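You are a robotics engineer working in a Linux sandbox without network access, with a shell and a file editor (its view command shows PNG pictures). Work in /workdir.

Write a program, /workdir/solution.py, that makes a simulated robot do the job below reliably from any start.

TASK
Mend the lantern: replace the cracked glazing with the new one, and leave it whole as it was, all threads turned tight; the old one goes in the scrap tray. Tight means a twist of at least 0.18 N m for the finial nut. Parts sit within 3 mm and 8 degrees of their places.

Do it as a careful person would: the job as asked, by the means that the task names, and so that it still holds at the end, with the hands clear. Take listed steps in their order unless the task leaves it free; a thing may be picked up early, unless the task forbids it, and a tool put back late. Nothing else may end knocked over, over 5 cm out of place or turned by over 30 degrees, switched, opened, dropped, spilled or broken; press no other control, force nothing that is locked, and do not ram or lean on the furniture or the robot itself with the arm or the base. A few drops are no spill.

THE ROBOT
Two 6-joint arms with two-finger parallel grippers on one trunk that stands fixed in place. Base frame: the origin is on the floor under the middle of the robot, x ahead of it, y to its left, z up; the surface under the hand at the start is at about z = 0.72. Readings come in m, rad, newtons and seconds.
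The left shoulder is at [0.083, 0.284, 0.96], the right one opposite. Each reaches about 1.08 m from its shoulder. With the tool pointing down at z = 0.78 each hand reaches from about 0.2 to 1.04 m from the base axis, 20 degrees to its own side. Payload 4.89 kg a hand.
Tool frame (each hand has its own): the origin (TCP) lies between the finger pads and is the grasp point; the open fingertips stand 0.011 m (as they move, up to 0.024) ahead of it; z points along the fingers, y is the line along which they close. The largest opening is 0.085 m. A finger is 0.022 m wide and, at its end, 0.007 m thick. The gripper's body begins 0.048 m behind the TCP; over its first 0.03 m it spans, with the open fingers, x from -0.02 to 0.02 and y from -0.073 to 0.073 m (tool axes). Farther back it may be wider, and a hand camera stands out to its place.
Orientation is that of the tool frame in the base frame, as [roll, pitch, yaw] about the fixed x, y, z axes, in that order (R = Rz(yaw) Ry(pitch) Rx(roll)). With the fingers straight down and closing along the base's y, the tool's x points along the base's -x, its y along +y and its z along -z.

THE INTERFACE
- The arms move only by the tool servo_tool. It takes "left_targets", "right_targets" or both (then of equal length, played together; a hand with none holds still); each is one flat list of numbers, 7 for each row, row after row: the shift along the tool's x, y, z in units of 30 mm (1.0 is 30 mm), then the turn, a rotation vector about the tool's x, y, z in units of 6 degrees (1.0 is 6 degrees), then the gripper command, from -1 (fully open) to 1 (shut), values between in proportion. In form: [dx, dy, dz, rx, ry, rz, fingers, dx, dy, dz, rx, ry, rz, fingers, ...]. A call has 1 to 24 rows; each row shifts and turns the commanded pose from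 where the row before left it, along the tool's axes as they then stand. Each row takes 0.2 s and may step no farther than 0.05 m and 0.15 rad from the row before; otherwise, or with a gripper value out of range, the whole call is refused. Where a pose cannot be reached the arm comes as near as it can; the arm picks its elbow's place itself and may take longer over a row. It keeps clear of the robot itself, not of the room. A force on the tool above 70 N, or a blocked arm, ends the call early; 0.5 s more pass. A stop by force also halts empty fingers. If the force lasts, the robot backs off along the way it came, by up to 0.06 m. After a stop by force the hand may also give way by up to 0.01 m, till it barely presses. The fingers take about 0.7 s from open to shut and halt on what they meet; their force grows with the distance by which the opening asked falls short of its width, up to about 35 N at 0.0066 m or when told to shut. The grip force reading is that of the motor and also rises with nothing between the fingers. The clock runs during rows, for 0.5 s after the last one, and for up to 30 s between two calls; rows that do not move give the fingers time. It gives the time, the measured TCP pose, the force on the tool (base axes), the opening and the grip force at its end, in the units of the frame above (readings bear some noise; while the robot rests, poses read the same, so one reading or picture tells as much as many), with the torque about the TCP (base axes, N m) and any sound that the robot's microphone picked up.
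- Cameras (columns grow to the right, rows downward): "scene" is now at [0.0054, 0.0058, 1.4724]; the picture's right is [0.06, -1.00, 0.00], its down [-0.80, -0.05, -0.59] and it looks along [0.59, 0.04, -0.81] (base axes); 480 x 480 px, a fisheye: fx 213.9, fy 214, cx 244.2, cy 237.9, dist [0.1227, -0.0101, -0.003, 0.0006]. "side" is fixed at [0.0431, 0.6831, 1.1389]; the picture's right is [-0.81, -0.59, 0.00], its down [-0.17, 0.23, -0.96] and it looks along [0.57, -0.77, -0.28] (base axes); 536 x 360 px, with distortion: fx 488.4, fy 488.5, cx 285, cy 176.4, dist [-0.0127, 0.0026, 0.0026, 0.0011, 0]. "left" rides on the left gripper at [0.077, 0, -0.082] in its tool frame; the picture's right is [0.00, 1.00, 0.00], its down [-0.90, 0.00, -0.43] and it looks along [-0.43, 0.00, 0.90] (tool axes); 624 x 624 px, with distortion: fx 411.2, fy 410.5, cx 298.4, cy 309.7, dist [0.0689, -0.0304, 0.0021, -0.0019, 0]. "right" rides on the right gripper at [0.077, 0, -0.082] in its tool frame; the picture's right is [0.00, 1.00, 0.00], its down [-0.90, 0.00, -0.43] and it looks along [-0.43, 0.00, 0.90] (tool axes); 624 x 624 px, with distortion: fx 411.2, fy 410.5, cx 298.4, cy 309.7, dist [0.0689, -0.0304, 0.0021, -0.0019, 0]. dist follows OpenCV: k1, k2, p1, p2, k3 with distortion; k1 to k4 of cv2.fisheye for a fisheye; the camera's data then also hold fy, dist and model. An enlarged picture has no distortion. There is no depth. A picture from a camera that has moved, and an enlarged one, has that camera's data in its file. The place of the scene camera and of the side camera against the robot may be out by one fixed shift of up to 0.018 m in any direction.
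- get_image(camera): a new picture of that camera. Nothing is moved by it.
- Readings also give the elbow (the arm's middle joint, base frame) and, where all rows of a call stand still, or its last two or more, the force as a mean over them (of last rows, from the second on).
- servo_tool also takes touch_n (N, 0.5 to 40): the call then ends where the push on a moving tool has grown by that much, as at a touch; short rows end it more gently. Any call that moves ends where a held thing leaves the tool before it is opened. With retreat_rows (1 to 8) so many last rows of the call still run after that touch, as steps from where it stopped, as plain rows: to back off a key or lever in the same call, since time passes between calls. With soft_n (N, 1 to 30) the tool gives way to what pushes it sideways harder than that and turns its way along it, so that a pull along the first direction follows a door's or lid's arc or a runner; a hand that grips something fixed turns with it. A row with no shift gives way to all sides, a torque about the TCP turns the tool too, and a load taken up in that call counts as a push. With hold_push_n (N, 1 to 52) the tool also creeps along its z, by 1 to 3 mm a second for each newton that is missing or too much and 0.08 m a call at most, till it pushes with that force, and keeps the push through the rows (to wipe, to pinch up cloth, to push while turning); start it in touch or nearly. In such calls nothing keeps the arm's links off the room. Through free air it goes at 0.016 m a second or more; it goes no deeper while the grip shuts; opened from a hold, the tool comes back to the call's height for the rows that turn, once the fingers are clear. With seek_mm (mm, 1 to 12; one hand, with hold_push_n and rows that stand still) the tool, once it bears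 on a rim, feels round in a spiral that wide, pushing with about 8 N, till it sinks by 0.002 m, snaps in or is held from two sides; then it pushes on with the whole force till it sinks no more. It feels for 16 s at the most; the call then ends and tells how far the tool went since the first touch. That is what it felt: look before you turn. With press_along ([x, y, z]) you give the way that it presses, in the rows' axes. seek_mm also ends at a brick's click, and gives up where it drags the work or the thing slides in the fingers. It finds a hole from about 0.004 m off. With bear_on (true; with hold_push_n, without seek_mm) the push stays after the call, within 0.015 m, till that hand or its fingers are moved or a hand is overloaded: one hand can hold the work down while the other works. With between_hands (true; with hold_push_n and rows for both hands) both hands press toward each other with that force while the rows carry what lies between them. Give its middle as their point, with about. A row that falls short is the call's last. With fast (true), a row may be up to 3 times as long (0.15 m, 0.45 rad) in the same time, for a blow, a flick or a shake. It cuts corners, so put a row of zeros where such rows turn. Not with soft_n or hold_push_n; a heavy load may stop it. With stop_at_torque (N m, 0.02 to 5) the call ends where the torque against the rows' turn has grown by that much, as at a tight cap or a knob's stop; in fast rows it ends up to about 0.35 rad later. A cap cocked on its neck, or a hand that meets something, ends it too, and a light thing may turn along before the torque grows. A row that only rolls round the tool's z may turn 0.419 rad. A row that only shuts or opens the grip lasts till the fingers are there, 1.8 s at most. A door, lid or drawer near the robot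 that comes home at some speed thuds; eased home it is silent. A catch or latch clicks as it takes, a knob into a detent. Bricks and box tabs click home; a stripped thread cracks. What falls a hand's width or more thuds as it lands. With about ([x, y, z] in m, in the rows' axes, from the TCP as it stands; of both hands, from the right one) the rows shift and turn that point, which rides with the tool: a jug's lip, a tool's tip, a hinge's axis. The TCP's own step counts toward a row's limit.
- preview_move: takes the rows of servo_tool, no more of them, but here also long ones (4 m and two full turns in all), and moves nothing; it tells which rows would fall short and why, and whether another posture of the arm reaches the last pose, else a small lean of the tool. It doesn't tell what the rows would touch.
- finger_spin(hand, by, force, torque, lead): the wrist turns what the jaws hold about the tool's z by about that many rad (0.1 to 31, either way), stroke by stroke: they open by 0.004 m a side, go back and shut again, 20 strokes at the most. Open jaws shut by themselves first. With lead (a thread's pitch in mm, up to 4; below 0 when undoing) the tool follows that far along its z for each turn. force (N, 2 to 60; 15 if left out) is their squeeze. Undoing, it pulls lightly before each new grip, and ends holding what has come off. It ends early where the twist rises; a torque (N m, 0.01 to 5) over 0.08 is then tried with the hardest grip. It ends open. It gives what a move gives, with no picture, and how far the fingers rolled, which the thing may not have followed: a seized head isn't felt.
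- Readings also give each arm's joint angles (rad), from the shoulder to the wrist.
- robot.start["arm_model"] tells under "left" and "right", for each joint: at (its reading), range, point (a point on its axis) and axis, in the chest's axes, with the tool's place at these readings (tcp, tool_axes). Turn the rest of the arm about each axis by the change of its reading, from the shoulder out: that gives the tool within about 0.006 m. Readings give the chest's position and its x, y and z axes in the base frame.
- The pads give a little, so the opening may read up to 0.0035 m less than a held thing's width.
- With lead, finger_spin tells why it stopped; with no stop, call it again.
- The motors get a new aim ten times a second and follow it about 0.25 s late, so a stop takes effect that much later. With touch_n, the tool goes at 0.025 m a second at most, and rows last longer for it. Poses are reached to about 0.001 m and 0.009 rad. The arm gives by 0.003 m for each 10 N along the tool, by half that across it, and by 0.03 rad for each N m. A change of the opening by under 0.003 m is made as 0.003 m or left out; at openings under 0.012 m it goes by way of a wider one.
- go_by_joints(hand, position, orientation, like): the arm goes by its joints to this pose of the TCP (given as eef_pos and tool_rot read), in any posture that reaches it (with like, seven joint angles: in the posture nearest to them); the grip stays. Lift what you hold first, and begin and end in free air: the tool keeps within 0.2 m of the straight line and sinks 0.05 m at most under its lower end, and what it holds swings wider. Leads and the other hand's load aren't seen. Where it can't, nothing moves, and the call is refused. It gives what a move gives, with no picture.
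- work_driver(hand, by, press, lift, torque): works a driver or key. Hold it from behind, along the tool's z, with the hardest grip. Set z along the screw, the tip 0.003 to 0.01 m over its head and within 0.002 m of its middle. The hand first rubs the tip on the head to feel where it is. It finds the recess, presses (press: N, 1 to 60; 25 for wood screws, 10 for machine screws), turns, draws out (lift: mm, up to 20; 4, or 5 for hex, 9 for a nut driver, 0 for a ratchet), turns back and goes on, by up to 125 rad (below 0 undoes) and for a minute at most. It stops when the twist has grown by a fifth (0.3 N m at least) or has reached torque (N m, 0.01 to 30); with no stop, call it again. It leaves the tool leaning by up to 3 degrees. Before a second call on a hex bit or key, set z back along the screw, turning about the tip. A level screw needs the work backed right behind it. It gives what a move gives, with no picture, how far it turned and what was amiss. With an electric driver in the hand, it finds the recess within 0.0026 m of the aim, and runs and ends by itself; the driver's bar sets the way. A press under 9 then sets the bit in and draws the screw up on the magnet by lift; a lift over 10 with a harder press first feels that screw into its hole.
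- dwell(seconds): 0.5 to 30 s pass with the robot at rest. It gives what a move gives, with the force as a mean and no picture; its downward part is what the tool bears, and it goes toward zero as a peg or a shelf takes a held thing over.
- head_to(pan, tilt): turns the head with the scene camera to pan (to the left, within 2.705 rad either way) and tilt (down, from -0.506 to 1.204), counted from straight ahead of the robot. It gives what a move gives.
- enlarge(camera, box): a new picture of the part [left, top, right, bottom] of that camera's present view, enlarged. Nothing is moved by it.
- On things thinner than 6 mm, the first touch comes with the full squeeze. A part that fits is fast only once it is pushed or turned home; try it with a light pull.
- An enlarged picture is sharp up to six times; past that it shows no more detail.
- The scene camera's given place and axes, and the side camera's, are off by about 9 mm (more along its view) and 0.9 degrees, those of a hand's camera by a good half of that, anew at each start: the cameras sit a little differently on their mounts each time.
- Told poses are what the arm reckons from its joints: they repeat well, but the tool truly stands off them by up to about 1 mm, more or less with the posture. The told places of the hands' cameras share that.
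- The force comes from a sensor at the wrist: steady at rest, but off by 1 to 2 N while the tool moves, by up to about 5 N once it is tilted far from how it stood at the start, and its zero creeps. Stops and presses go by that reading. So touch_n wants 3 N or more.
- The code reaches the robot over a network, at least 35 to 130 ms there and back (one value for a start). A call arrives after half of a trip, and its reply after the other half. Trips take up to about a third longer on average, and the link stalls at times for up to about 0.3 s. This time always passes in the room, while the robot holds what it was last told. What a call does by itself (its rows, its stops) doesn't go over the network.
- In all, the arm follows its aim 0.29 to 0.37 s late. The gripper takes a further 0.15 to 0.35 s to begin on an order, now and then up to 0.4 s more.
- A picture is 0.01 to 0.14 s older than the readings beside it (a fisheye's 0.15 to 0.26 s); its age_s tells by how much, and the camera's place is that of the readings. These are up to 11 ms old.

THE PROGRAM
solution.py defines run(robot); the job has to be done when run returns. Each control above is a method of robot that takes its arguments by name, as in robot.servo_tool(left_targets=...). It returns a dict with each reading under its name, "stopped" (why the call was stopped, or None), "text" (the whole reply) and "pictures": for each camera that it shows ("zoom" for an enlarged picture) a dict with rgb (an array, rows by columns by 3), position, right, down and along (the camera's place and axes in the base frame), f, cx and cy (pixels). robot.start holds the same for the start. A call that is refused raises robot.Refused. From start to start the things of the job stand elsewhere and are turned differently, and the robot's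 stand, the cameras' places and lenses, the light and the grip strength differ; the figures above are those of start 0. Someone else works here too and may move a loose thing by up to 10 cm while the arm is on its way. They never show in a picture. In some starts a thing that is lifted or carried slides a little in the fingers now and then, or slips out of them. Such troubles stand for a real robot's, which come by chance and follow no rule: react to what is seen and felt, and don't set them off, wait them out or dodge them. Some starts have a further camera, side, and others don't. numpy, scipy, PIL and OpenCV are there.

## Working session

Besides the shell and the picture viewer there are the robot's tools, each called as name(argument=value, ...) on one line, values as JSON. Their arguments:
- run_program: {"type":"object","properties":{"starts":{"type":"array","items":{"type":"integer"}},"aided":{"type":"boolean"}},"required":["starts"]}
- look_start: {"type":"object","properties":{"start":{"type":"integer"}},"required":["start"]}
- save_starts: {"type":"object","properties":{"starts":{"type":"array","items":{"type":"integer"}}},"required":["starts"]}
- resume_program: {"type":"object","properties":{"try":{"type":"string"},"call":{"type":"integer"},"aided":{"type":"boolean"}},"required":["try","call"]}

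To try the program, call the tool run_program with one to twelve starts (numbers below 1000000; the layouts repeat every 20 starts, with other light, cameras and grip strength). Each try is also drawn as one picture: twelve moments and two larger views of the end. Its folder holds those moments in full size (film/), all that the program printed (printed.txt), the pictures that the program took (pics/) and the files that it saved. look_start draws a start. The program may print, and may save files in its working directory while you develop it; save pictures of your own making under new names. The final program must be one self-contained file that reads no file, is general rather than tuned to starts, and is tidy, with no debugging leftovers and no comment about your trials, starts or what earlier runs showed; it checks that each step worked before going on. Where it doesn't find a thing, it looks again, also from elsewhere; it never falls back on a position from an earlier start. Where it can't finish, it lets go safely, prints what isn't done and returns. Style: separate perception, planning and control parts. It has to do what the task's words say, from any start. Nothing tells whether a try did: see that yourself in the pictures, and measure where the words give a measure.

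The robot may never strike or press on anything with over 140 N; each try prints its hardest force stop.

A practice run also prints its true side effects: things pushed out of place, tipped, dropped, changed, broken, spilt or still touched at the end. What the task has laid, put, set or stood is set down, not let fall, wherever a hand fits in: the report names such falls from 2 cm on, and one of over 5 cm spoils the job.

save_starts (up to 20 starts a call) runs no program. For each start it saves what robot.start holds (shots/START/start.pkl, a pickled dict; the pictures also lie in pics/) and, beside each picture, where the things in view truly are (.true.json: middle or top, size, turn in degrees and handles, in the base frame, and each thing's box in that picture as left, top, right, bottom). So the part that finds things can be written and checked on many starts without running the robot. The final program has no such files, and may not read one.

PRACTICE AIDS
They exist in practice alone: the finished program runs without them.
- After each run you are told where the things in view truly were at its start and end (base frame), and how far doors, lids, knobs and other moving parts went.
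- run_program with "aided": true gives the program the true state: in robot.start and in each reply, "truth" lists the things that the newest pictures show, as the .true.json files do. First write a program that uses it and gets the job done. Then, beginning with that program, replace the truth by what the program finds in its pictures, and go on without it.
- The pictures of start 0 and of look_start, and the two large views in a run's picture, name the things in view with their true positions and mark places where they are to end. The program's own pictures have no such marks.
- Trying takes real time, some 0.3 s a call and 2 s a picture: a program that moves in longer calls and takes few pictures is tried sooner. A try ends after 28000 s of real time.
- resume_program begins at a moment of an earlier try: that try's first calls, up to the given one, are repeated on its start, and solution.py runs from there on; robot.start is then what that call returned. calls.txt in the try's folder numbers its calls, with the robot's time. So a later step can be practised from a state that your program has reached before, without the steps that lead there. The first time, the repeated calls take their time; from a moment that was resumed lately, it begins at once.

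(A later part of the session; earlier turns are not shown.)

```bash
cd /workdir && cat src/3_planning.py
```

```text
# ==================================================================================================
# Planning: what stands where, and which grips and places are clear
# ==================================================================================================

FINGER_PLAY = 0.016         # how much wider than a thing the fingers stand round it
NARROW_PLAY = 0.007         # the same in a cramped place
APPROACH = 0.045            # how far the hand comes in and goes out along its axis
STEEPEST_PICK, STEEPEST_PLACE = np.radians(45), np.radians(68)
WRIST_RADIUS = 0.06
ARM_SPAN = (0.22, 0.815)    # from an arm's base to the end of its forearm, folded and stretched
TABLE_HALF = (0.42, 0.63)   # about the middle of the mat

# The thing's pose in the tool frame, the opening on it, and whether it is held from its top.
Grip = namedtuple("Grip", "hold width usual play", defaults=[FINGER_PLAY])


class Bench:
    """The mat, the things whose poses are known, and the parts that sit on the foot."""

    def __init__(self, mat, mat_half):
        self.mat, self.mat_half, self.leaflet = mat, mat_half, None
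        self.poses, self.last_seen = {}, {}
        self.stack = (OLD_GLAZING, ROOF, NUT)
        self.blocked_places, self.blocked_grips = [], []

    @property
    def floor(self):
        return self.mat.p[2]

    def floor_at(self, points):
        on_mat = (abs(self.mat.inverse()(points)[..., :2]) < self.mat_half).all(-1)
        return self.floor - MAT_THICKNESS * ~on_mat

    def travel_height(self, thing, grip):
        """The TCP height at which the hand, empty or holding a thing so, passes over the lantern."""
        if thing is None:
            return self.floor + 0.225
        top = self.floor + np.ptp(self.shape_of(FOOT).vertices[:, 2])
        return top + 0.016 + np.linalg.norm(grip.hold.p) + thing.shape.radius

    def shape_of(self, thing):
        return lantern_shape(self.stack) if thing is FOOT else thing.shape

    def seat_of(self, thing):
        return self.poses[FOOT] @ Pose(thing.seat * Z)

    def scrap_place(self):
        return self.poses[TRAY].shifted((TRAY_FLOOR + GLAZING_SHAPE.depth() - TRAY_SHAPE.depth()) * Z)

    def pose_of(self, thing):
        return self.seat_of(thing) if thing in self.stack else self.poses[thing]

    def forget(self, thing):
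        self.poses.pop(thing, None)
        self.stack = tuple(part for part in self.stack if part is not thing)

    def placed(self, but=None):
        """The (shape, pose) pairs of the known things, save one."""
        stack = tuple(part for part in self.stack if part is not but)
        return [(lantern_shape(stack) if thing is FOOT else thing.shape, pose)
                for thing, pose in self.poses.items() if thing is not but]

    def leaflet_points(self):
        corners = LEAFLET_SHAPE.vertices
        lower, upper = (np.linspace(corners[:, 1].min(), corners[:, 1].max(), 43)[:, None] * Y + end
                        for end in (corners[0], corners[-1]))
        return self.leaflet(np.linspace(lower, upper, 31).reshape(-1, 3))

    def on_thread(self, pose):
        """Whether a nut at this pose stands on the lantern's post."""
        off = self.seat_of(NUT).inverse() @ pose
        return np.linalg.norm(off.p[:2]) < 0.006 and abs(off.p[2]) < 0.015 and off.lean < 0.3

    def in_tray(self, point):
        local = self.poses[TRAY].inverse()(point)
        return abs(local[:2]).max() < 0.04 and local[2] < 0.03

    def is_seated(self, thing):
        """Whether a part was last seen on its seat. The nut may be turned in any way."""
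        seat = self.seat_of(thing)
        off = seat.inverse() @ nearest_alike(thing, self.poses[thing], seat)
        twisted = thing is not NUT and abs(off.yaw) > 0.06
        return np.linalg.norm(off.p) < 0.002 and off.lean < 0.06 and not twisted

    def on_table(self, point):
        return (abs(self.mat.inverse()(point)[:2]) < TABLE_HALF).all()

    def headroom(self, point):
        """How much higher the hand has to keep over a point for the leaflet's sake."""
        return 0.13 if self.leaflet and self.leaflet.inverse()(point)[0] > 0.02 else 0.0

    def viewpoints(self, near):
        """Hand poses for a wide look, beginning over a point and going round the mat."""
        yield hand_pose([near[0] - 0.04, near[1], self.floor + 0.34])
        for ahead, aside, yaw in ((-0.06, 0, 0), (-0.03, -0.2, -0.9), (-0.03, 0.2, 0.9),
                                  (-0.25, 0, 0), (-0.03, 0.1, -1.6), (-0.03, -0.1, 1.6)):
            yield hand_pose(self.mat([ahead, aside, 0.37]), yaw)

    def side_views(self, spot):
        """Hand poses that see a spot from three sides."""
        height = self.floor + 0.25 + self.headroom(spot)
        for yaw in (0, -1.6, 1.6):
            yield hand_pose(spot - 0.06 * turn(yaw * Z) @ X, yaw).at_height(height)


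def alike(thing, pose):
    """All the poses in which a thing looks as it does in this one."""
    ends = [pose, pose @ Pose(R=FINGERS_DOWN)] if thing.reversible else [pose]
    return [end.spun(k * thing.period) for end in ends for k in range(thing.folds)]


def nearest_alike(thing, pose, model):
    """The one of them that is turned most like the model."""
    return max(alike(thing, pose), key=lambda other: np.trace(other.R.T @ model.R))


def settled(thing, pose):
    """A pose without a fit's noise: plumb if it is nearly so, and a lying nut on one of its flats."""
    if np.sin(pose.lean) < 0.05:
        return pose.levelled()
    if thing is NUT and np.sin(pose.lean) > 0.5:
        return pose.spun(wrap(np.arctan2(pose.R[2, 1], pose.R[2, 0]), NUT.period))
    return pose


def heading(tool):
    """The hand's turn about the vertical; at zero its camera is on the robot's side."""
    return Pose(R=tool.R @ FINGERS_DOWN).yaw


def slant(tool):
    """How far the fingers point away from straight down."""
    return np.pi - tool.lean


def usual_grips(thing, play):
    """The grips along a thing's axis and across its flats."""
    holds = alike(thing, Pose(thing.hold * Z, FINGERS_DOWN))
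    return [Grip(hold, thing.width, True, play) for hold in holds]


def odd_grips(thing, pose, play):
    """Grips on the waist of a thing at this pose from all round, each with a figure of merit."""
    for spin, pitch in itertools.product(np.radians(np.arange(0, 360, 30)),
                                         np.radians(np.arange(-180, 180, 7.5))):
        orientation = turn(pitch * Y) @ FINGERS_DOWN @ turn(spin * Z)
        if slant(Pose(R=pose.R @ orientation.T)) > STEEPEST_PICK:
            continue
        width = thing.width / np.cos(wrap(spin, thing.period))
        for across, depth in itertools.product((-0.004, 0, 0.004), (0.006, 0.0075, 0.009, 0.012)):
            waist = Pose([across, 0, finger_tip(width) - depth], orientation)
            shallow = max(0.009 - depth, 0)
            merit = 0.6 * depth - 2000 * shallow ** 2 - 0.3 * abs(across) - 0.1 * (width - thing.width)
            yield Grip(waist.backed(thing.waist), width, False, play), merit


@functools.lru_cache(None)
def rests(thing):
    """The poses in which a thing may be left on a floor at the origin, in groups of one lean.

    From a small lean it rights itself; else it goes on a flat or stays on its head.
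    """
    leans = [0, 10, 20, 30, 90, 180] + [45] * (thing is NUT)
    return {lean: [pose.at_height(thing.shape.depth(pose.R))
                   for pose in alike(thing, Pose(R=turn(lean * X)))]
            for lean in np.radians(leans)}


def best_rest(thing, grip):
    """The most upright rest from this grip as (cost, pose), or None.

    Where the fingertips reach the floor first, the thing is let go a few millimetres over it.
    """
    tool, options = grip.hold.inverse(), []
    corners = tool(hand_corners(grip.width))
    for lean, poses in rests(thing).items():
        pose = min(poses, key=lambda pose: pose.R[2] @ tool.axis)
        gap, hand_slant = max(0.0005 - pose(corners)[:, 2].min(), 0), slant(pose @ tool)
        if gap < 0.007 and hand_slant < STEEPEST_PLACE:
            cost = 0.006 * lean + 0.004 * lean ** 2 + 0.004 * hand_slant ** 2 + gap
            options.append((cost, pose.shifted(gap * Z)))
    return min(options, key=lambda option: option[0], default=None)


def ranked(options):
    """Of (merit, option) pairs the options, the best first."""
    return [option for _, option in sorted(options, key=lambda pair: -pair[0])]


class Planner:
    """Ranks the grips and places for one thing and one arm by the room that they leave."""

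    def __init__(self, bench, thing, arm_base):
        self.bench, self.thing, self.arm_base = bench, thing, arm_base
        self.things = np.concatenate([pose(shape.points) for shape, pose in bench.placed(but=thing)]
                                     + [np.reshape(bench.blocked_places, (-1, 3))])
        self.obstacles = np.concatenate([self.things, bench.leaflet_points()])

    def room(self, tool, boxes):
        """How far the hand's boxes and the wrist stay from all else, at a pose and drawn back."""
        rooms = []
        for pose in (tool, tool.backed(APPROACH)):
            points = pose.inverse()(self.obstacles)
            points = points[abs(points[:, :2]).max(1) < 0.13]
            wrist = wrist_points(pose, self.arm_base)
            _, aside, height = self.bench.mat.inverse()(wrist).T
            span = wrist[2] - self.arm_base
            rooms += [(abs(points[:, None] - boxes[:, 0]) - boxes[:, 1]).max(2).min(initial=1),
                      cdist(wrist, self.obstacles).min() - WRIST_RADIUS,
                      min(height.min(), TABLE_HALF[1] - abs(aside).max()) - WRIST_RADIUS,
                      np.linalg.norm(span[:2]) - ARM_SPAN[0], ARM_SPAN[1] - np.linalg.norm(span)]
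        return min(rooms)

    def hand_merit(self, tool, boxes):
        """How well the hand stands at a pose; None where it has no room."""
        if slant(tool) > STEEPEST_PLACE + 0.1:
            return None
        room = self.room(tool, boxes)
        if room < -0.001:
            return None
        return min(room, 0.012) + 0.1 * min(room, 0.04) - 0.003 * (abs(heading(tool)) + slant(tool))

    def merit(self, pose, grip):
        """How well the hand stands, open and shut, with the thing at a pose."""
        boxes = np.concatenate([hand_boxes(grip.width + grip.play), gripper_boxes(grip.width)])
        return self.hand_merit(pose @ grip.hold.inverse(), boxes)

    def is_blocked(self, pose, grip):
        """Whether the hand met something on its way to a grip much like this one."""
        offs = [tool.inverse() @ pose @ grip.hold.inverse() for tool in self.bench.blocked_grips]
        return any(np.linalg.norm(off.p) < 0.01 and np.trace(off.R) > 2.8 for off in offs)

    def can_take(self, pose, grip):
        return self.clears_floor(pose, grip) and not self.is_blocked(pose, grip)

    def clears_floor(self, pose, grip):
        """Whether the hand stays above what the thing lies on, and above the mat beside it."""
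        corners = (pose @ grip.hold.inverse())(hand_corners(grip.width))
        vertices = pose(self.thing.shape.vertices)
        lowest = vertices[vertices[:, 2].argmin()]
        step = np.maximum(self.bench.floor_at(corners) - self.bench.floor_at(lowest), 0)
        return (corners[:, 2] - step).min() > lowest[2] + 0.0007

    def plain_grips(self, pose, play):
        """The usual grips that can be had on the thing at this pose."""
        grips = [grip for grip in usual_grips(self.thing, play)
                 if slant(pose @ grip.hold.inverse()) < 0.5 and self.can_take(pose, grip)]
        merits = [self.merit(pose, grip) for grip in grips]
        return ranked(pair for pair in zip(merits, grips) if pair[0] is not None)

    def righting_grips(self, pose, play):
        """Other grips, first those from which the thing can be stood most upright."""
        options = []
        for grip, firmness in odd_grips(self.thing, pose, play):
            rest = best_rest(self.thing, grip) if self.can_take(pose, grip) else None
            merit = self.merit(pose, grip) if rest else None
            if merit is not None:
                options.append((firmness + 0.5 * merit - rest[0], grip))
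        return ranked(options)

    def ways_out(self, pose):
        """Level shifts that bring the thing into the open, each with a figure of merit."""
        bench, vertices = self.bench, pose(self.thing.shape.vertices)
        middle = (vertices.min(0) + vertices.max(0)) / 2
        walls = self.obstacles[self.obstacles[:, 2] < vertices[:, 2].max(), :2]
        lengths = np.arange(0, 0.101, 0.005)
        for yaw in np.radians(np.arange(0, 360, 15)):
            way = turn(yaw * Z) @ X
            path = middle + lengths[:, None] * way
            to_rim = abs((abs(bench.mat.inverse()(path)[:, :2]) - bench.mat_half).max(1))
            gaps = np.minimum(cdist(path[:, :2], walls).min(1), to_rim)
            clear = np.minimum.accumulate(gaps) > min(gaps[0], self.thing.shape.radius) - 0.002
            merits = (np.minimum(gaps, self.thing.shape.radius + 0.03) - 0.1 * lengths)[clear]
            if lengths[merits.argmax()] > 0.012:
                yield lengths[merits.argmax()] * way, merits.max()

    def pushes(self, pose):
        """(hand pose, shift) pairs with which the shut fingers shove the thing into the open."""
        vertices, boxes, options = pose(self.thing.shape.vertices), hand_boxes(0), []
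        middle = (vertices.min(0) + vertices.max(0)) / 2
        middle[2] = max(self.bench.floor, vertices[:, 2].min()) + 0.0025
        for shift, shift_merit in self.ways_out(pose):
            way = shift / np.linalg.norm(shift)
            start = middle + (((vertices - middle) @ way).min() - 0.016) * way
            stroke, side = shift + 0.005 * way, np.cross(Z, way)
            steps = np.linspace(0 * stroke, stroke, int(np.linalg.norm(stroke) / 0.004))
            for aside, quarter, lean in itertools.product((0, -0.006, 0.006), range(4), (0, -0.3, 0.3)):
                yaw = np.arctan2(way[1], way[0]) + quarter * np.pi / 2
                tip = start + aside * side + 0.012 * abs(lean) * Z
                tool = hand_pose(tip, yaw, lean * way).backed(finger_tip(0))
                if all(self.hand_merit(tool.shifted(step), boxes) is not None for step in steps):
                    merit = self.hand_merit(tool, boxes) - 0.4 * abs(aside) - 0.01 * abs(lean)
                    options.append((shift_merit + merit, (tool, stroke)))
        return ranked(options)

    def turns(self, pose, grip):
        """The poses alike to this one that the hand can bring the thing to."""
        options = [(self.merit(option, grip), option) for option in alike(self.thing, pose)]
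        return ranked(pair for pair in options if pair[0] is not None)

    def free_spots(self):
        """Clear spots on the mat and on the table before it, each with a figure of merit."""
        bench = self.bench
        ahead, aside = bench.mat_half
        local = np.stack(np.meshgrid(np.arange(ahead - 0.06, -ahead - 0.08, -0.02),
                                     np.arange(-aside, aside, 0.02), [0]), -1).reshape(-1, 3)
        spots = bench.mat(local)
        spots[:, 2] = bench.floor_at(spots)
        to_things = cdist(spots[:, :2], self.things[:, :2]).min(1)
        to_rim = abs((abs(local[:, :2]) - bench.mat_half).max(1))
        to_arm = np.linalg.norm((spots - self.arm_base)[:, :2], axis=1)
        gap = np.minimum(np.minimum(to_things, to_rim + 0.01), 0.06)
        merits = gap - 0.03 * to_arm - 1.3 * (bench.floor - spots[:, 2])
        return list(zip(merits[gap > 0.048], spots[gap > 0.048]))

    def places(self, grip):
        """Poses at which the thing can be left from this grip."""
        rest = best_rest(self.thing, grip)
        if rest is None:
            return []
        options = []
        for (spot_merit, spot), yaw in itertools.product(self.free_spots(), range(0, 360, 30)):
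            pose = Pose(spot, turn(np.radians(yaw) * Z) @ self.bench.mat.R) @ rest[1]
            merit = self.merit(pose, grip)
            if merit is not None:
                options.append((spot_merit + merit, pose))
        return ranked(options)


def calibration_poses(lantern):
    """Hand poses that see the lantern from several sides."""
    for yaw in (0, -1.6, 1.6):
        yield hand_pose(lantern + 0.155 * Z, yaw)
    for tilt in (0.35 * X, -0.35 * X, -0.3 * Y):
        yield hand_pose(lantern + 0.175 * turn(tilt) @ Z, 0, tilt)
```

```bash
cd /workdir && cat src/4_control.py
```

```text
# ==================================================================================================
# Control: moving an arm, gripping, pressing and turning
# ==================================================================================================

SHUT = 1.0
ROW_SHIFT, ROW_TURN, ROWS_PER_CALL = 0.03, np.radians(6), 24
REST = {"left": hand_pose([0.33, 0.68, 1.1], 0.5), "right": hand_pose([0.42, -0.42, 1.1])}


class Arm:
    """One arm. The rows that it is sent are steps from the commanded pose, so that is kept here."""

    def __init__(self, robot, side):
        self.robot, self.side, self.reply = robot, side, robot.start
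        self.base = np.add(robot.start["chest position"], robot.start["arm_model"][side]["point"][0])
        self.aim, self.fingers = self.tool, -1.0
        self.thing, self.grip = None, None

    def reading(self, name):
        return np.array(self.reply[f"{self.side}_{name}"])

    @property
    def tool(self):
        return Pose(self.reading("eef_pos"),
                    Rotation.from_euler("xyz", self.reading("tool_rot")).as_matrix())

    @property
    def opening(self):
        return float(self.reading("width"))

    @property
    def held_pose(self):
        return self.tool @ self.grip.hold

    @property
    def neutral_heading(self):
        """The heading at which the wrist's last joint is in the middle of its range."""
        return self.reading("joint angles")[0] * (1 if self.side == "right" else -1)

    def wrist_angle(self, tool):
        return wrap(heading(tool) - self.neutral_heading)

    def row(self, shift=np.zeros(3), rotation=np.zeros(3)):
        return [*(shift / ROW_SHIFT), *(rotation / ROW_TURN), self.fingers]

    def rows_to(self, goal, step, turn_step=0.14):
        """Rows along a straight line to a pose, turning the way that the wrist has room for."""
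        ends = [np.r_[pose.p, self.neutral_heading + self.wrist_angle(pose), tipping(-pose.axis)]
                for pose in (self.aim, goal)]
        way = ends[1] - ends[0]
        count = max(np.linalg.norm(way[:3]) / step, (abs(way[3]) + np.linalg.norm(way[4:])) / turn_step)
        poses = [hand_pose(at[:3], at[3], at[4:]) for at in np.linspace(*ends, int(count) + 2)]
        steps = [before.inverse() @ after for before, after in zip(poses, poses[1:])]
        return [self.row(one.p, turn_vector(one.R)) for one in steps]

    def targets(self, rows):
        return {f"{self.side}_targets": [float(number) for row in rows for number in row]}

    def reaches(self, goal):
        reply = self.robot.preview_move(**self.targets(self.rows_to(goal, 0.1, 0.5)))
        return "every row is in reach" in reply["text"]

    def play(self, rows, goal=None, **options):
        """Run rows that lead to the goal. Tells whether they were stopped on the way."""
        for first in range(0, len(rows), ROWS_PER_CALL):
            self.reply = self.robot.servo_tool(**self.targets(rows[first:first + ROWS_PER_CALL]),
                                               **options)
            stopped = bool(self.reply["stopped"])
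            if stopped:
                break
        self.aim = self.tool if stopped or goal is None else goal
        if self.thing and self.opening < self.thing.width - 0.004:
            self.reply = self.robot.dwell(seconds=1.5)
            if self.opening < 0.005:
                thing, self.thing = self.thing, None
                raise Dropped(thing)
        return stopped

    def probe(self, goal, step, force):
        """Move toward a pose till a touch of this force. Tells whether there was one."""
        return self.play(self.rows_to(goal, step), goal, touch_n=force)

    def move(self, goal, step=0.04):
        """Move through free air, and once more if the goal was missed."""
        for slack in (0.0018, 0.005):
            if self.play(self.rows_to(goal, step) + [self.row()], goal):
                raise Trouble(f"the {self.side} arm was stopped on its way")
            miss = self.tool.inverse() @ goal
            if np.linalg.norm(miss.p) < slack and np.linalg.norm(turn_vector(miss.R)) < 8 * slack:
                return
            self.aim = self.tool
        raise Trouble(f"the {self.side} arm fell short of its goal")

    def strain(self, height):
        """Raise or lower the commanded pose a little, whether or not the hand can follow."""
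        goal = self.aim.shifted(height * Z)
        self.play(self.rows_to(goal, 0.001) + [self.row()], goal)

    def rise(self, height):
        """Go straight up or, where the arm is too folded or stretched for that, aslant."""
        if self.aim.p[2] < height - 0.001:
            outward = (self.aim.p - self.base) * [1, 1, 0]
            goals = [self.aim.at_height(height).shifted(share * outward) for share in (0, 0.2, -0.1)]
            self.move(next(filter(self.reaches, goals), goals[0]), 0.02)

    def travel(self, goal, height):
        """Up to a height that clears everything, across, and down to the goal."""
        self.rise(height)
        over = goal.at_height(max(height, goal.p[2]))
        if not self.reaches(over):
            raise Trouble(f"a place is out of the {self.side} arm's reach")
        self.move(over, 0.025 if self.thing else 0.04)
        if goal.p[2] < height:
            self.move(goal, 0.02)

    def aim_for(self, pose):
        """The command that brings the held thing to a pose, allowing for the arm's present lag."""
        return pose @ self.held_pose.inverse() @ self.aim

    def open(self, opening):
        self.thing, self.fingers = None, max(1 - 2 * opening / WIDEST_OPENING, -1.0)
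        self.play([self.row()], self.aim)

    def shut(self, width):
        """Shut the fingers. Tells whether they met something of about this width."""
        self.fingers = SHUT
        self.play([self.row()], self.aim)
        return abs(self.opening - width) < 0.003

    def feel_in(self):
        """Press the held part down and feel round for the way in."""
        self.play([self.row()] * 4, hold_push_n=10, seek_mm=4)

    def roll(self, angle, step=0.41, **options):
        """Turn about the tool's axis, clockwise from above for a positive angle."""
        count = int(np.ceil(abs(angle) / step))
        rows = [self.row(rotation=angle / count * Z)] * count
        return self.play(rows, self.aim.spun(angle), **options)

    def wind_to(self, wrist_angle):
        """Roll till the wrist's last joint is this far from the middle of its range."""
        return self.roll(self.wrist_angle(self.aim) - wrist_angle)

    def rest_reading(self, name, count=1):
        """The mean of a few readings taken at rest."""
        readings = []
        for _ in range(count):
            self.reply = self.robot.dwell(seconds=0.5)
            readings.append(self.reading(name))
        return np.mean(readings, 0)


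class NutDriver:
    """Turns the nut in strokes of the wrist; the hand stands round the nut, open, on its axis."""

    STROKE = 10 * NUT.period
    LEAD = THREAD_PITCH * STROKE / (2 * np.pi)
    OPENING = NUT.width + 0.016
    SNUG, TIGHT, ENOUGH = 0.1, 0.3, 0.23

    def __init__(self, arm):
        self.arm = arm

    def grip_for_stroke(self, way):
        """Let go, wind back as far as the flats allow and grip; way is 1 to do up, -1 to undo."""
        arm = self.arm
        arm.open(self.OPENING)
        start = way * self.STROKE / 2
        arm.wind_to(start + wrap(arm.wrist_angle(arm.aim) - start, NUT.period))
        if not arm.shut(NUT.width):
            raise Trouble("the fingers missed the nut")

    def comes_free(self):
        """Pull lightly. If the thread still holds the nut, go back down."""
        arm = self.arm
        before = arm.rest_reading("mean force")[2]
        arm.strain(0.003)
        if before - arm.rest_reading("mean force")[2] < 3.5:
            return True
        arm.strain(-0.003)
        return False

    def undo(self, height):
        """Take off the nut, which stands this high over its seat; the hand ends holding it."""
        arm = self.arm
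        for _ in range(14):
            self.grip_for_stroke(-1)
            arm.strain(self.LEAD / 2)
            if arm.roll(-self.STROKE):
                raise Trouble("the hand was stopped while undoing the nut")
            arm.strain(self.LEAD / 2)
            height += self.LEAD
            if height > THREAD_LENGTH - 0.0005 and self.comes_free():
                return
        raise Trouble("the nut does not come off")

    def run_down(self, height):
        """Do up the nut, which stands this high over its seat, till it is snug."""
        arm = self.arm
        for _ in range(14):
            self.grip_for_stroke(1)
            arm.strain(-self.LEAD)
            height -= self.LEAD
            if arm.roll(self.STROKE, 0.41 if height > 0.0012 else 0.1, stop_at_torque=self.SNUG):
                return
        raise Trouble("the nut does not take the thread")

    def tighten(self):
        """Turn on in small steps. Gives the greatest twist that the nut stood."""
        arm, readings, twist = self.arm, [], 0.0
        arm.open(self.OPENING)
        if arm.wrist_angle(arm.aim) < -1.0:
            arm.roll(-4 * NUT.period)
        zero = arm.rest_reading("torque", 4)[2]
        if not arm.shut(NUT.width):
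            raise Trouble("the fingers missed the nut")
        across_flats = arm.opening
        for _ in range(30):
            arm.roll(0.05, 0.025)
            readings.append(arm.reading("torque")[2] - zero)
            twist = max(twist, sum(readings[-2:]) / 2)
            slipping = arm.opening > across_flats + 0.0006
            if twist > (self.ENOUGH if slipping else self.TIGHT):
                break
        arm.open(self.OPENING)
        return twist
```

```bash
cd /workdir && cat src/5_job.py
```

```text
# ==================================================================================================
# The job
# ==================================================================================================

TRIES = 6
HEAD_TURNS = ((0, 0.9), (0.35, 0.85), (-0.35, 0.85), (0, 0.65), (0, 1.15))
EASY_REACH = 0.84


class Job:
    def __init__(self, robot):
        self.robot, self.bench = robot, None
        self.arms = [Arm(robot, side) for side in ("right", "left")]
        self.cameras = {arm: HandCamera(robot, arm) for arm in self.arms}
        self.arm, self.nut_twist = self.arms[0], 0.0

    @property
    def camera(self):
        return self.cameras[self.arm]

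    @property
    def travel_height(self):
        return self.bench.travel_height(self.arm.thing, self.arm.grip)

    def steps(self):
        """What is to be done, in order."""
        return [
            ("find the lantern, the tray and the new glazing", self.survey),
            ("take off the nut", lambda: self.put_aside(NUT)),
            ("take off the roof", lambda: self.put_aside(ROOF)),
            ("put the cracked glazing in the scrap tray", self.scrap),
            ("put on the new glazing", lambda: self.put_on(NEW_GLAZING)),
            ("put on the roof", lambda: self.put_on(ROOF)),
            ("put on the nut and turn it tight", self.fasten),
            ("check the finished work", self.inspect)]

    def attempt(self, step):
        """Do a step; after a trouble get the hand free, look round and begin the step anew."""
        for tries in range(1, TRIES + 1):
            try:
                if tries > 1 and step != self.survey:
                    self.take_stock()
                return step()
            except (Trouble, self.robot.Refused) as trouble:
                self.note(trouble)
                self.free_hand()
                if tries == TRIES:
                    raise Trouble(trouble) from trouble

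    def note(self, trouble):
        print(f"Trouble: {trouble}.")
        if isinstance(trouble, Dropped):
            self.bench.last_seen[trouble.thing] = self.arm.tool

    # ---- Finding things -------------------------------------------------------------------------

    def survey(self):
        for arm in self.arms:
            arm.travel(REST[arm.side], REST[arm.side].p[2])
        for pan, tilt in HEAD_TURNS:
            mat = find_mat(scene_view(self.robot, pan, tilt), TABLE_HEIGHT + MAT_THICKNESS)
            if mat:
                break
        else:
            raise Trouble("the mat with the work is not to be seen")
        self.bench = Bench(*mat)
        self.measure_bench(self.bench.floor)
        self.find(FOOT)
        self.calibrate()
        self.measure_bench(self.bench.poses[FOOT].p[2] - FOOT.shape.depth())
        self.find(TRAY)
        self.find(NEW_GLAZING)

    def measure_bench(self, floor):
        """See the mat, whose top is at this height, and the leaflet with the hand's camera."""
        bench = self.bench
        self.travel(hand_pose(bench.mat([-0.06, 0, 0.4])))
        view = self.camera.look()
        bench.mat = bench.mat.at_height(floor)
        bench.mat, bench.mat_half = find_mat(view, floor) or (bench.mat, bench.mat_half)
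        bench.leaflet = find_leaflet(view, bench.mat, bench.mat_half)
        if bench.leaflet is None:
            raise Trouble("the camera does not look at the bench")

    def take_stock(self):
        """Look at all known things again, for a fall or someone else may have moved them."""
        bench = self.bench
        moved = [thing for thing in (FOOT, TRAY) if thing not in bench.poses]
        for thing, pose in list(bench.poses.items()):
            if self.look_from(self.above(pose.p)) and not self.still_there(thing):
                bench.last_seen[thing] = bench.poses.pop(thing)
                moved.append(thing)
        for thing in sorted(moved, key=lambda thing: thing is not FOOT):
            self.find(thing)

    def calibrate(self):
        camera, bench = self.camera, self.bench
        lantern, views = bench.poses[FOOT], []
        camera.mount_error = Pose()
        for pose in calibration_poses(lantern.p):
            self.travel(pose)
            views.append(camera.look(lantern.p, 0.1))
        camera.mount_error, bench.poses[FOOT] = calibrate(views, bench.shape_of(FOOT), lantern)
        camera.calibrated = True

    def others(self, thing):
        """What may hide a thing from the camera."""
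        held = [(self.arm.thing.shape, self.arm.held_pose)] if self.arm.thing else []
        return self.bench.placed(but=thing) + held + [(LEAFLET_SHAPE, self.bench.leaflet)]

    def see(self, thing, expected):
        """The pose of a thing if it shows near the expected one, else None."""
        shape = self.bench.shape_of(thing)
        view = self.camera.look(expected.p, shape.radius + 0.02)
        if thing is TRAY:
            return find_tray(view, self.bench.floor, self.others(thing))
        return follow(view, thing, shape, expected, self.others(thing)).pose_if_good()

    def still_there(self, thing):
        """Look at a thing that stands by itself and note how it stands."""
        pose = self.see(thing, self.bench.poses[thing])
        if pose is not None:
            self.bench.poses[thing] = pose
        return pose is not None

    def look_from(self, viewpoint):
        """Go to a viewpoint if it is in reach. Tells whether it is."""
        self.arm.rise(self.travel_height)
        in_reach = self.arm.reaches(viewpoint)
        if in_reach:
            self.travel(viewpoint)
        return in_reach

    def find(self, thing):
        """Look for a thing from above, from one viewpoint after the other."""
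        bench, examined = self.bench, []
        last = bench.poses.pop(thing, None) or bench.last_seen.get(thing, bench.mat)
        bench.last_seen[thing] = last
        for viewpoint in bench.viewpoints(last.p):
            pose = self.scan(thing, examined) if self.look_from(viewpoint) else None
            if pose is not None:
                bench.poses[thing] = pose
                return
        raise Trouble(f"the {thing.name} is not to be found")

    def scan(self, thing, examined):
        """The pose of a thing anywhere in the camera's view, or None."""
        bench, others, shape = self.bench, self.others(thing), self.bench.shape_of(thing)
        wide = self.camera.look()
        if thing is TRAY:
            return find_tray(wide, bench.floor, others)
        height = bench.floor + shape.depth()
        spots = find_brass(wide, height + (0.04 if thing is FOOT else 0), others)
        spots = [np.r_[spot[:2], height] for spot in spots if bench.on_table(spot)][:4]
        views = [self.camera.look(spot, shape.radius + 0.04) for spot in spots]
        fit = best_fit(recognise(view, thing, shape, spot, others)
                       for view, spot in zip(views, spots))
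        if thing is FOOT or fit.quality > SURE_FIT:
            return fit.pose_if_good()
        return self.examine(thing, spots, examined)

    def examine(self, thing, spots, examined):
        """The pose of a part that lies in any way at a spot or on the lantern, or None.

        Spots that were examined before are left out, and the new ones are added to them.
        """
        bench, seat = self.bench, self.bench.seat_of(thing).p
        suspects = [(spot, functools.partial(fallen_guesses, thing, spot, bench.floor))
                    for spot in spots]
        if thing.layer == len(bench.stack):
            first_is_away = len(spots) > 0 and np.linalg.norm((spots[0] - seat)[:2]) > 0.06
            suspects.insert(int(first_is_away), (seat, lambda view: perched_guesses(thing, seat)))
        for spot, guesses_for in suspects:
            if any(np.linalg.norm(spot - other) < 0.012 for other in examined):
                continue
            examined.append(spot)
            views = [self.camera.look(spot, thing.shape.radius + 0.035)
                     for viewpoint in bench.side_views(spot) if self.look_from(viewpoint)]
            pose = recognise_tipped(views, thing, guesses_for, self.others(thing)).pose_if_good()
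            if pose is not None:
                return pose
        return None

    def hover_over(self, thing, pose_over):
        """Go to the pose that belongs over a standing thing, and follow it if it was moved."""
        for _ in range(TRIES):
            if thing in self.bench.poses:
                self.travel(pose_over())
                if self.still_there(thing):
                    return
            self.find(thing)
        raise Trouble(f"the {thing.name} is not where it was seen")

    # ---- Handling -------------------------------------------------------------------------------

    def travel(self, goal):
        headroom = max(self.bench.headroom(pose.p) for pose in (self.arm.aim, goal))
        self.arm.travel(goal, self.travel_height + headroom)

    def above(self, point):
        return hand_pose(point).at_height(self.travel_height + self.bench.headroom(point))

    def planner(self, thing):
        return Planner(self.bench, thing, self.arm.base)

    def first_in_reach(self, options, tool_for):
        """The first of the ranked options for which the arm reaches its hand pose, or None."""
        for option in options[:12] + options[12::len(options) // 20 + 1]:
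            tool = tool_for(option)
            if self.arm.reaches(tool) and self.arm.reaches(tool.backed(APPROACH)):
                return option
        return None

    def choose_arm(self, point):
        """Bring the arm that suits a point into use and send the other one to rest."""
        spans = {arm: np.linalg.norm((point - arm.base)[:2]) for arm in self.arms}
        arm = min(self.arms, key=lambda arm: max(spans[arm], EASY_REACH))
        if arm is not self.arm:
            self.travel(REST[self.arm.side])
            self.arm = arm
        if not self.camera.calibrated:
            self.hover_over(FOOT, lambda: self.above(self.bench.poses[FOOT].p))
            self.calibrate()

    def close_in(self, thing):
        """Bring the open fingers round a thing. Gives its pose and the grip to be had."""
        bench = self.bench
        standing = FOOT if thing in bench.stack else thing
        for _ in range(TRIES):
            if standing not in bench.poses:
                self.find(standing)
            self.choose_arm(bench.pose_of(thing).p)
            self.arm.open(thing.width + FINGER_PLAY)
            self.hover_over(standing, lambda: self.above(bench.pose_of(thing).p))
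            pose = settled(thing, bench.pose_of(thing))
            grip = self.choose_grip(thing, pose)
            if grip is not None:
                pose = self.approach(thing, pose, grip)
                if pose is not None:
                    return pose, grip
            elif thing is standing:
                self.push_out(thing, pose)
            self.take_stock()
        bench.blocked_grips.clear()
        raise Trouble(f"the fingers did not get round the {thing.name}")

    def choose_grip(self, thing, pose):
        planner = self.planner(thing)
        for grips, play in itertools.product((planner.plain_grips, planner.righting_grips),
                                             (FINGER_PLAY, NARROW_PLAY)):
            grip = self.first_in_reach(grips(pose, play), lambda grip: pose @ grip.hold.inverse())
            if grip is not None:
                return grip
        return None

    def approach(self, thing, pose, grip):
        """Move in for a grip, looking again on the way. Gives the thing's pose or None."""
        arm, to_tool = self.arm, grip.hold.inverse()
        arm.open(grip.width + grip.play)
        self.travel((pose @ to_tool).backed(APPROACH))
        pose = self.see(thing, pose)
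        if pose is None:
            return None
        tool = settled(thing, pose) @ to_tool
        for _ in range(3):
            touched = arm.probe(tool, 0.005, 6)
            pose = self.see(thing, pose) or pose
            tool = settled(thing, pose) @ to_tool
            if np.linalg.norm(tool.p - arm.aim.p) < (0.003 if touched else 0.0015):
                return pose
            if touched:
                break
        self.bench.blocked_grips.append(tool)
        arm.move(arm.aim.backed(APPROACH), 0.01)
        return None

    def push_out(self, thing, pose):
        """Shove a part that leaves the fingers no room into the open."""
        arm = self.arm
        push = self.first_in_reach(self.planner(thing).pushes(pose), lambda push: push[0])
        if push is None:
            raise Trouble(f"the hand has no room at the {thing.name}")
        tool, stroke = push
        arm.open(0.0)
        self.travel(tool.backed(APPROACH))
        if not arm.probe(tool, 0.005, 4):
            arm.probe(tool.shifted(stroke), 0.004, 6)
        arm.move(arm.aim.backed(APPROACH), 0.01)
        arm.open(thing.width + FINGER_PLAY)

    def pick(self, thing):
        """Lift a thing from the lantern or from wherever it is."""
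        pose, grip = self.close_in(thing)
        arm, bench = self.arm, self.bench
        if thing is NUT and grip.usual and bench.on_thread(pose):
            NutDriver(arm).undo(pose.p[2] - bench.seat_of(NUT).p[2])
        elif not arm.shut(grip.width):
            raise Trouble(f"the fingers missed the {thing.name}")
        bench.forget(thing)
        arm.thing, arm.grip = thing, grip._replace(play=FINGER_PLAY)
        if arm.probe(arm.aim.backed(max(thing.entry + 0.004, 0.02)), 0.004, 15):
            raise Trouble(f"the {thing.name} sticks")
        arm.rise(self.travel_height)
        self.check_hold()

    def take(self, thing):
        """Get a thing into its usual grip; one that lies or is cramped is first stood elsewhere."""
        for _ in range(TRIES):
            self.pick(thing)
            if self.arm.grip.usual:
                return
            self.park()
        raise Trouble(f"the {thing.name} does not stand up")

    def check_hold(self):
        """Measure how the held thing sits between the fingers. Tells whether it shows there."""
        arm = self.arm
        hold = self.camera.measure_hold(arm.thing, arm.grip.hold)
        if hold is None:
            arm.play([arm.row()], arm.aim)
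        else:
            arm.grip = arm.grip._replace(hold=hold, width=arm.opening)
        return hold is not None

    def plan_carry(self, options):
        """The first of the poses that the held thing gets to, and the hand pose high over it."""
        to_tool = self.arm.grip.hold.inverse()
        pose = self.first_in_reach(options, lambda option: option @ to_tool)
        if pose is None:
            raise Trouble(f"the hand has no room to put down the {self.arm.thing.name}")
        return pose, (pose @ to_tool).at_height(self.travel_height)

    def over_any_turn(self, pose):
        return self.plan_carry(self.planner(self.arm.thing).turns(pose, self.arm.grip))[1]

    def lower(self, pose):
        """Lower the held thing toward a pose till it touches. Gives how high over it it stays."""
        arm = self.arm
        pose = nearest_alike(arm.thing, pose, arm.held_pose)
        touched = arm.probe(arm.aim_for(pose.shifted(-0.015 * Z)), 0.003, 5)
        self.check_hold()
        if not touched:
            raise Trouble(f"the {arm.thing.name} found nothing to stand on")
        return arm.held_pose.p[2] - pose.p[2]

    def let_go(self):
        """Open, draw back and see how the thing has come to rest."""
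        arm, thing = self.arm, self.arm.thing
        self.bench.poses[thing] = arm.held_pose
        arm.open(arm.opening + FINGER_PLAY)
        arm.move(arm.aim.backed(APPROACH), 0.015)
        if not self.still_there(thing):
            self.find(thing)

    def set_down(self, pose):
        """Leave the held thing at a pose under the hand."""
        arm = self.arm
        pose = nearest_alike(arm.thing, pose, arm.held_pose)
        arm.move(arm.aim_for(pose.shifted(0.06 * Z)), 0.02)
        self.check_hold()
        if self.lower(pose) > 0.008:
            self.bench.blocked_places.append(pose.p)
            raise Trouble(f"something is in the way of the {arm.thing.name}")
        self.let_go()

    def park(self):
        """Leave the held thing at a clear place, as upright as the grip allows."""
        place, over = self.plan_carry(self.planner(self.arm.thing).places(self.arm.grip))
        self.travel(over)
        self.set_down(place)

    def leave_below(self):
        """Lower the held thing onto whatever is under it and let go."""
        self.arm.probe(self.arm.aim.at_height(self.bench.floor), 0.004, 5)
        self.let_go()

    def seat(self, height):
        """Bring the held part onto the lantern, till it is about this high over its seat."""
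        arm, bench, thing = self.arm, self.bench, self.arm.thing
        self.hover_over(FOOT, lambda: self.over_any_turn(bench.seat_of(thing)))
        for _ in range(4):
            for _ in range(2):
                if not self.check_hold():
                    raise Trouble(f"the {thing.name} does not show between the fingers")
                seat = nearest_alike(thing, bench.seat_of(thing), arm.held_pose)
                arm.move(arm.aim_for(seat.shifted((thing.entry + 0.01) * Z)), 0.012)
                if not self.still_there(FOOT):
                    raise Trouble("the lantern is not under the hand")
            goal = bench.seat_of(thing).shifted(height * Z)
            if self.lower(goal) > 0.0015:
                arm.feel_in()
                self.check_hold()
            if arm.held_pose.p[2] - goal.p[2] < 0.0015:
                return
            arm.move(arm.aim.shifted(0.008 * Z), 0.004)
        raise Trouble(f"the {thing.name} does not go onto its seat")

    def free_hand(self):
        """Set down whatever is held, open the fingers and lift the hand clear."""
        arm = self.arm
        for set_down in (self.park, self.park, self.leave_below, self.leave_below):
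            try:
                if arm.thing:
                    arm.rise(self.travel_height)
                    set_down()
                if arm.fingers == SHUT:
                    arm.open(arm.opening + FINGER_PLAY)
                if self.bench:
                    arm.rise(self.travel_height)
                return
            except (Trouble, self.robot.Refused) as trouble:
                self.note(trouble)

    # ---- The steps ------------------------------------------------------------------------------

    def put_aside(self, thing):
        self.pick(thing)
        self.park()

    def scrap(self):
        bench = self.bench
        self.take(OLD_GLAZING)
        self.hover_over(TRAY, lambda: self.over_any_turn(bench.scrap_place()))
        self.set_down(bench.scrap_place())
        if not self.is_scrapped():
            raise Trouble("the cracked glazing is not in the tray")

    def is_scrapped(self):
        return (self.still_there(TRAY) and self.still_there(OLD_GLAZING)
                and self.bench.in_tray(self.bench.poses[OLD_GLAZING].p))

    def put_on(self, thing):
        self.take(thing)
        self.seat(0.0)
        self.let_go()
        self.confirm_seated(thing)

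    def fasten(self):
        self.take(NUT)
        self.seat(THREAD_LENGTH)
        self.let_go()
        pose, grip = self.close_in(NUT)
        arm, driver = self.arm, NutDriver(self.arm)
        if not (grip.usual and self.bench.on_thread(pose)):
            raise Trouble("the nut did not stay on the post")
        driver.run_down(pose.p[2] - self.bench.seat_of(NUT).p[2])
        self.nut_twist = driver.tighten()
        arm.move(arm.aim.backed(APPROACH), 0.01)
        if self.nut_twist < driver.ENOUGH:
            raise Trouble("the nut is not tight")
        self.confirm_seated(NUT)

    def confirm_seated(self, thing):
        bench = self.bench
        if not (self.still_there(FOOT) and self.still_there(thing) and bench.is_seated(thing)):
            raise Trouble(f"the {thing.name} does not sit right")
        bench.forget(thing)
        bench.stack += (thing,)

    def inspect(self):
        """A last look at the tray and at the lantern; then the hand is taken well clear."""
        bench = self.bench
        self.hover_over(TRAY, lambda: self.above(bench.poses[TRAY].p))
        self.hover_over(OLD_GLAZING, lambda: self.above(bench.poses[OLD_GLAZING].p))
        if not bench.in_tray(bench.poses[OLD_GLAZING].p):
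            self.scrap()
        self.hover_over(FOOT, lambda: self.above(bench.poses[FOOT].p))
        self.travel(REST[self.arm.side])


def run(robot):
    job = Job(robot)
    steps = job.steps()
    for number, (_, step) in enumerate(steps):
        try:
            job.attempt(step)
        except Trouble as trouble:
            print(f"Giving up: {trouble}.")
            print("Not done: " + "; ".join(name for name, _ in steps[number:]) + ".")
            return
    print(f"The lantern is mended; its nut stood a twist of {job.nut_twist:.2f} N m.")
```

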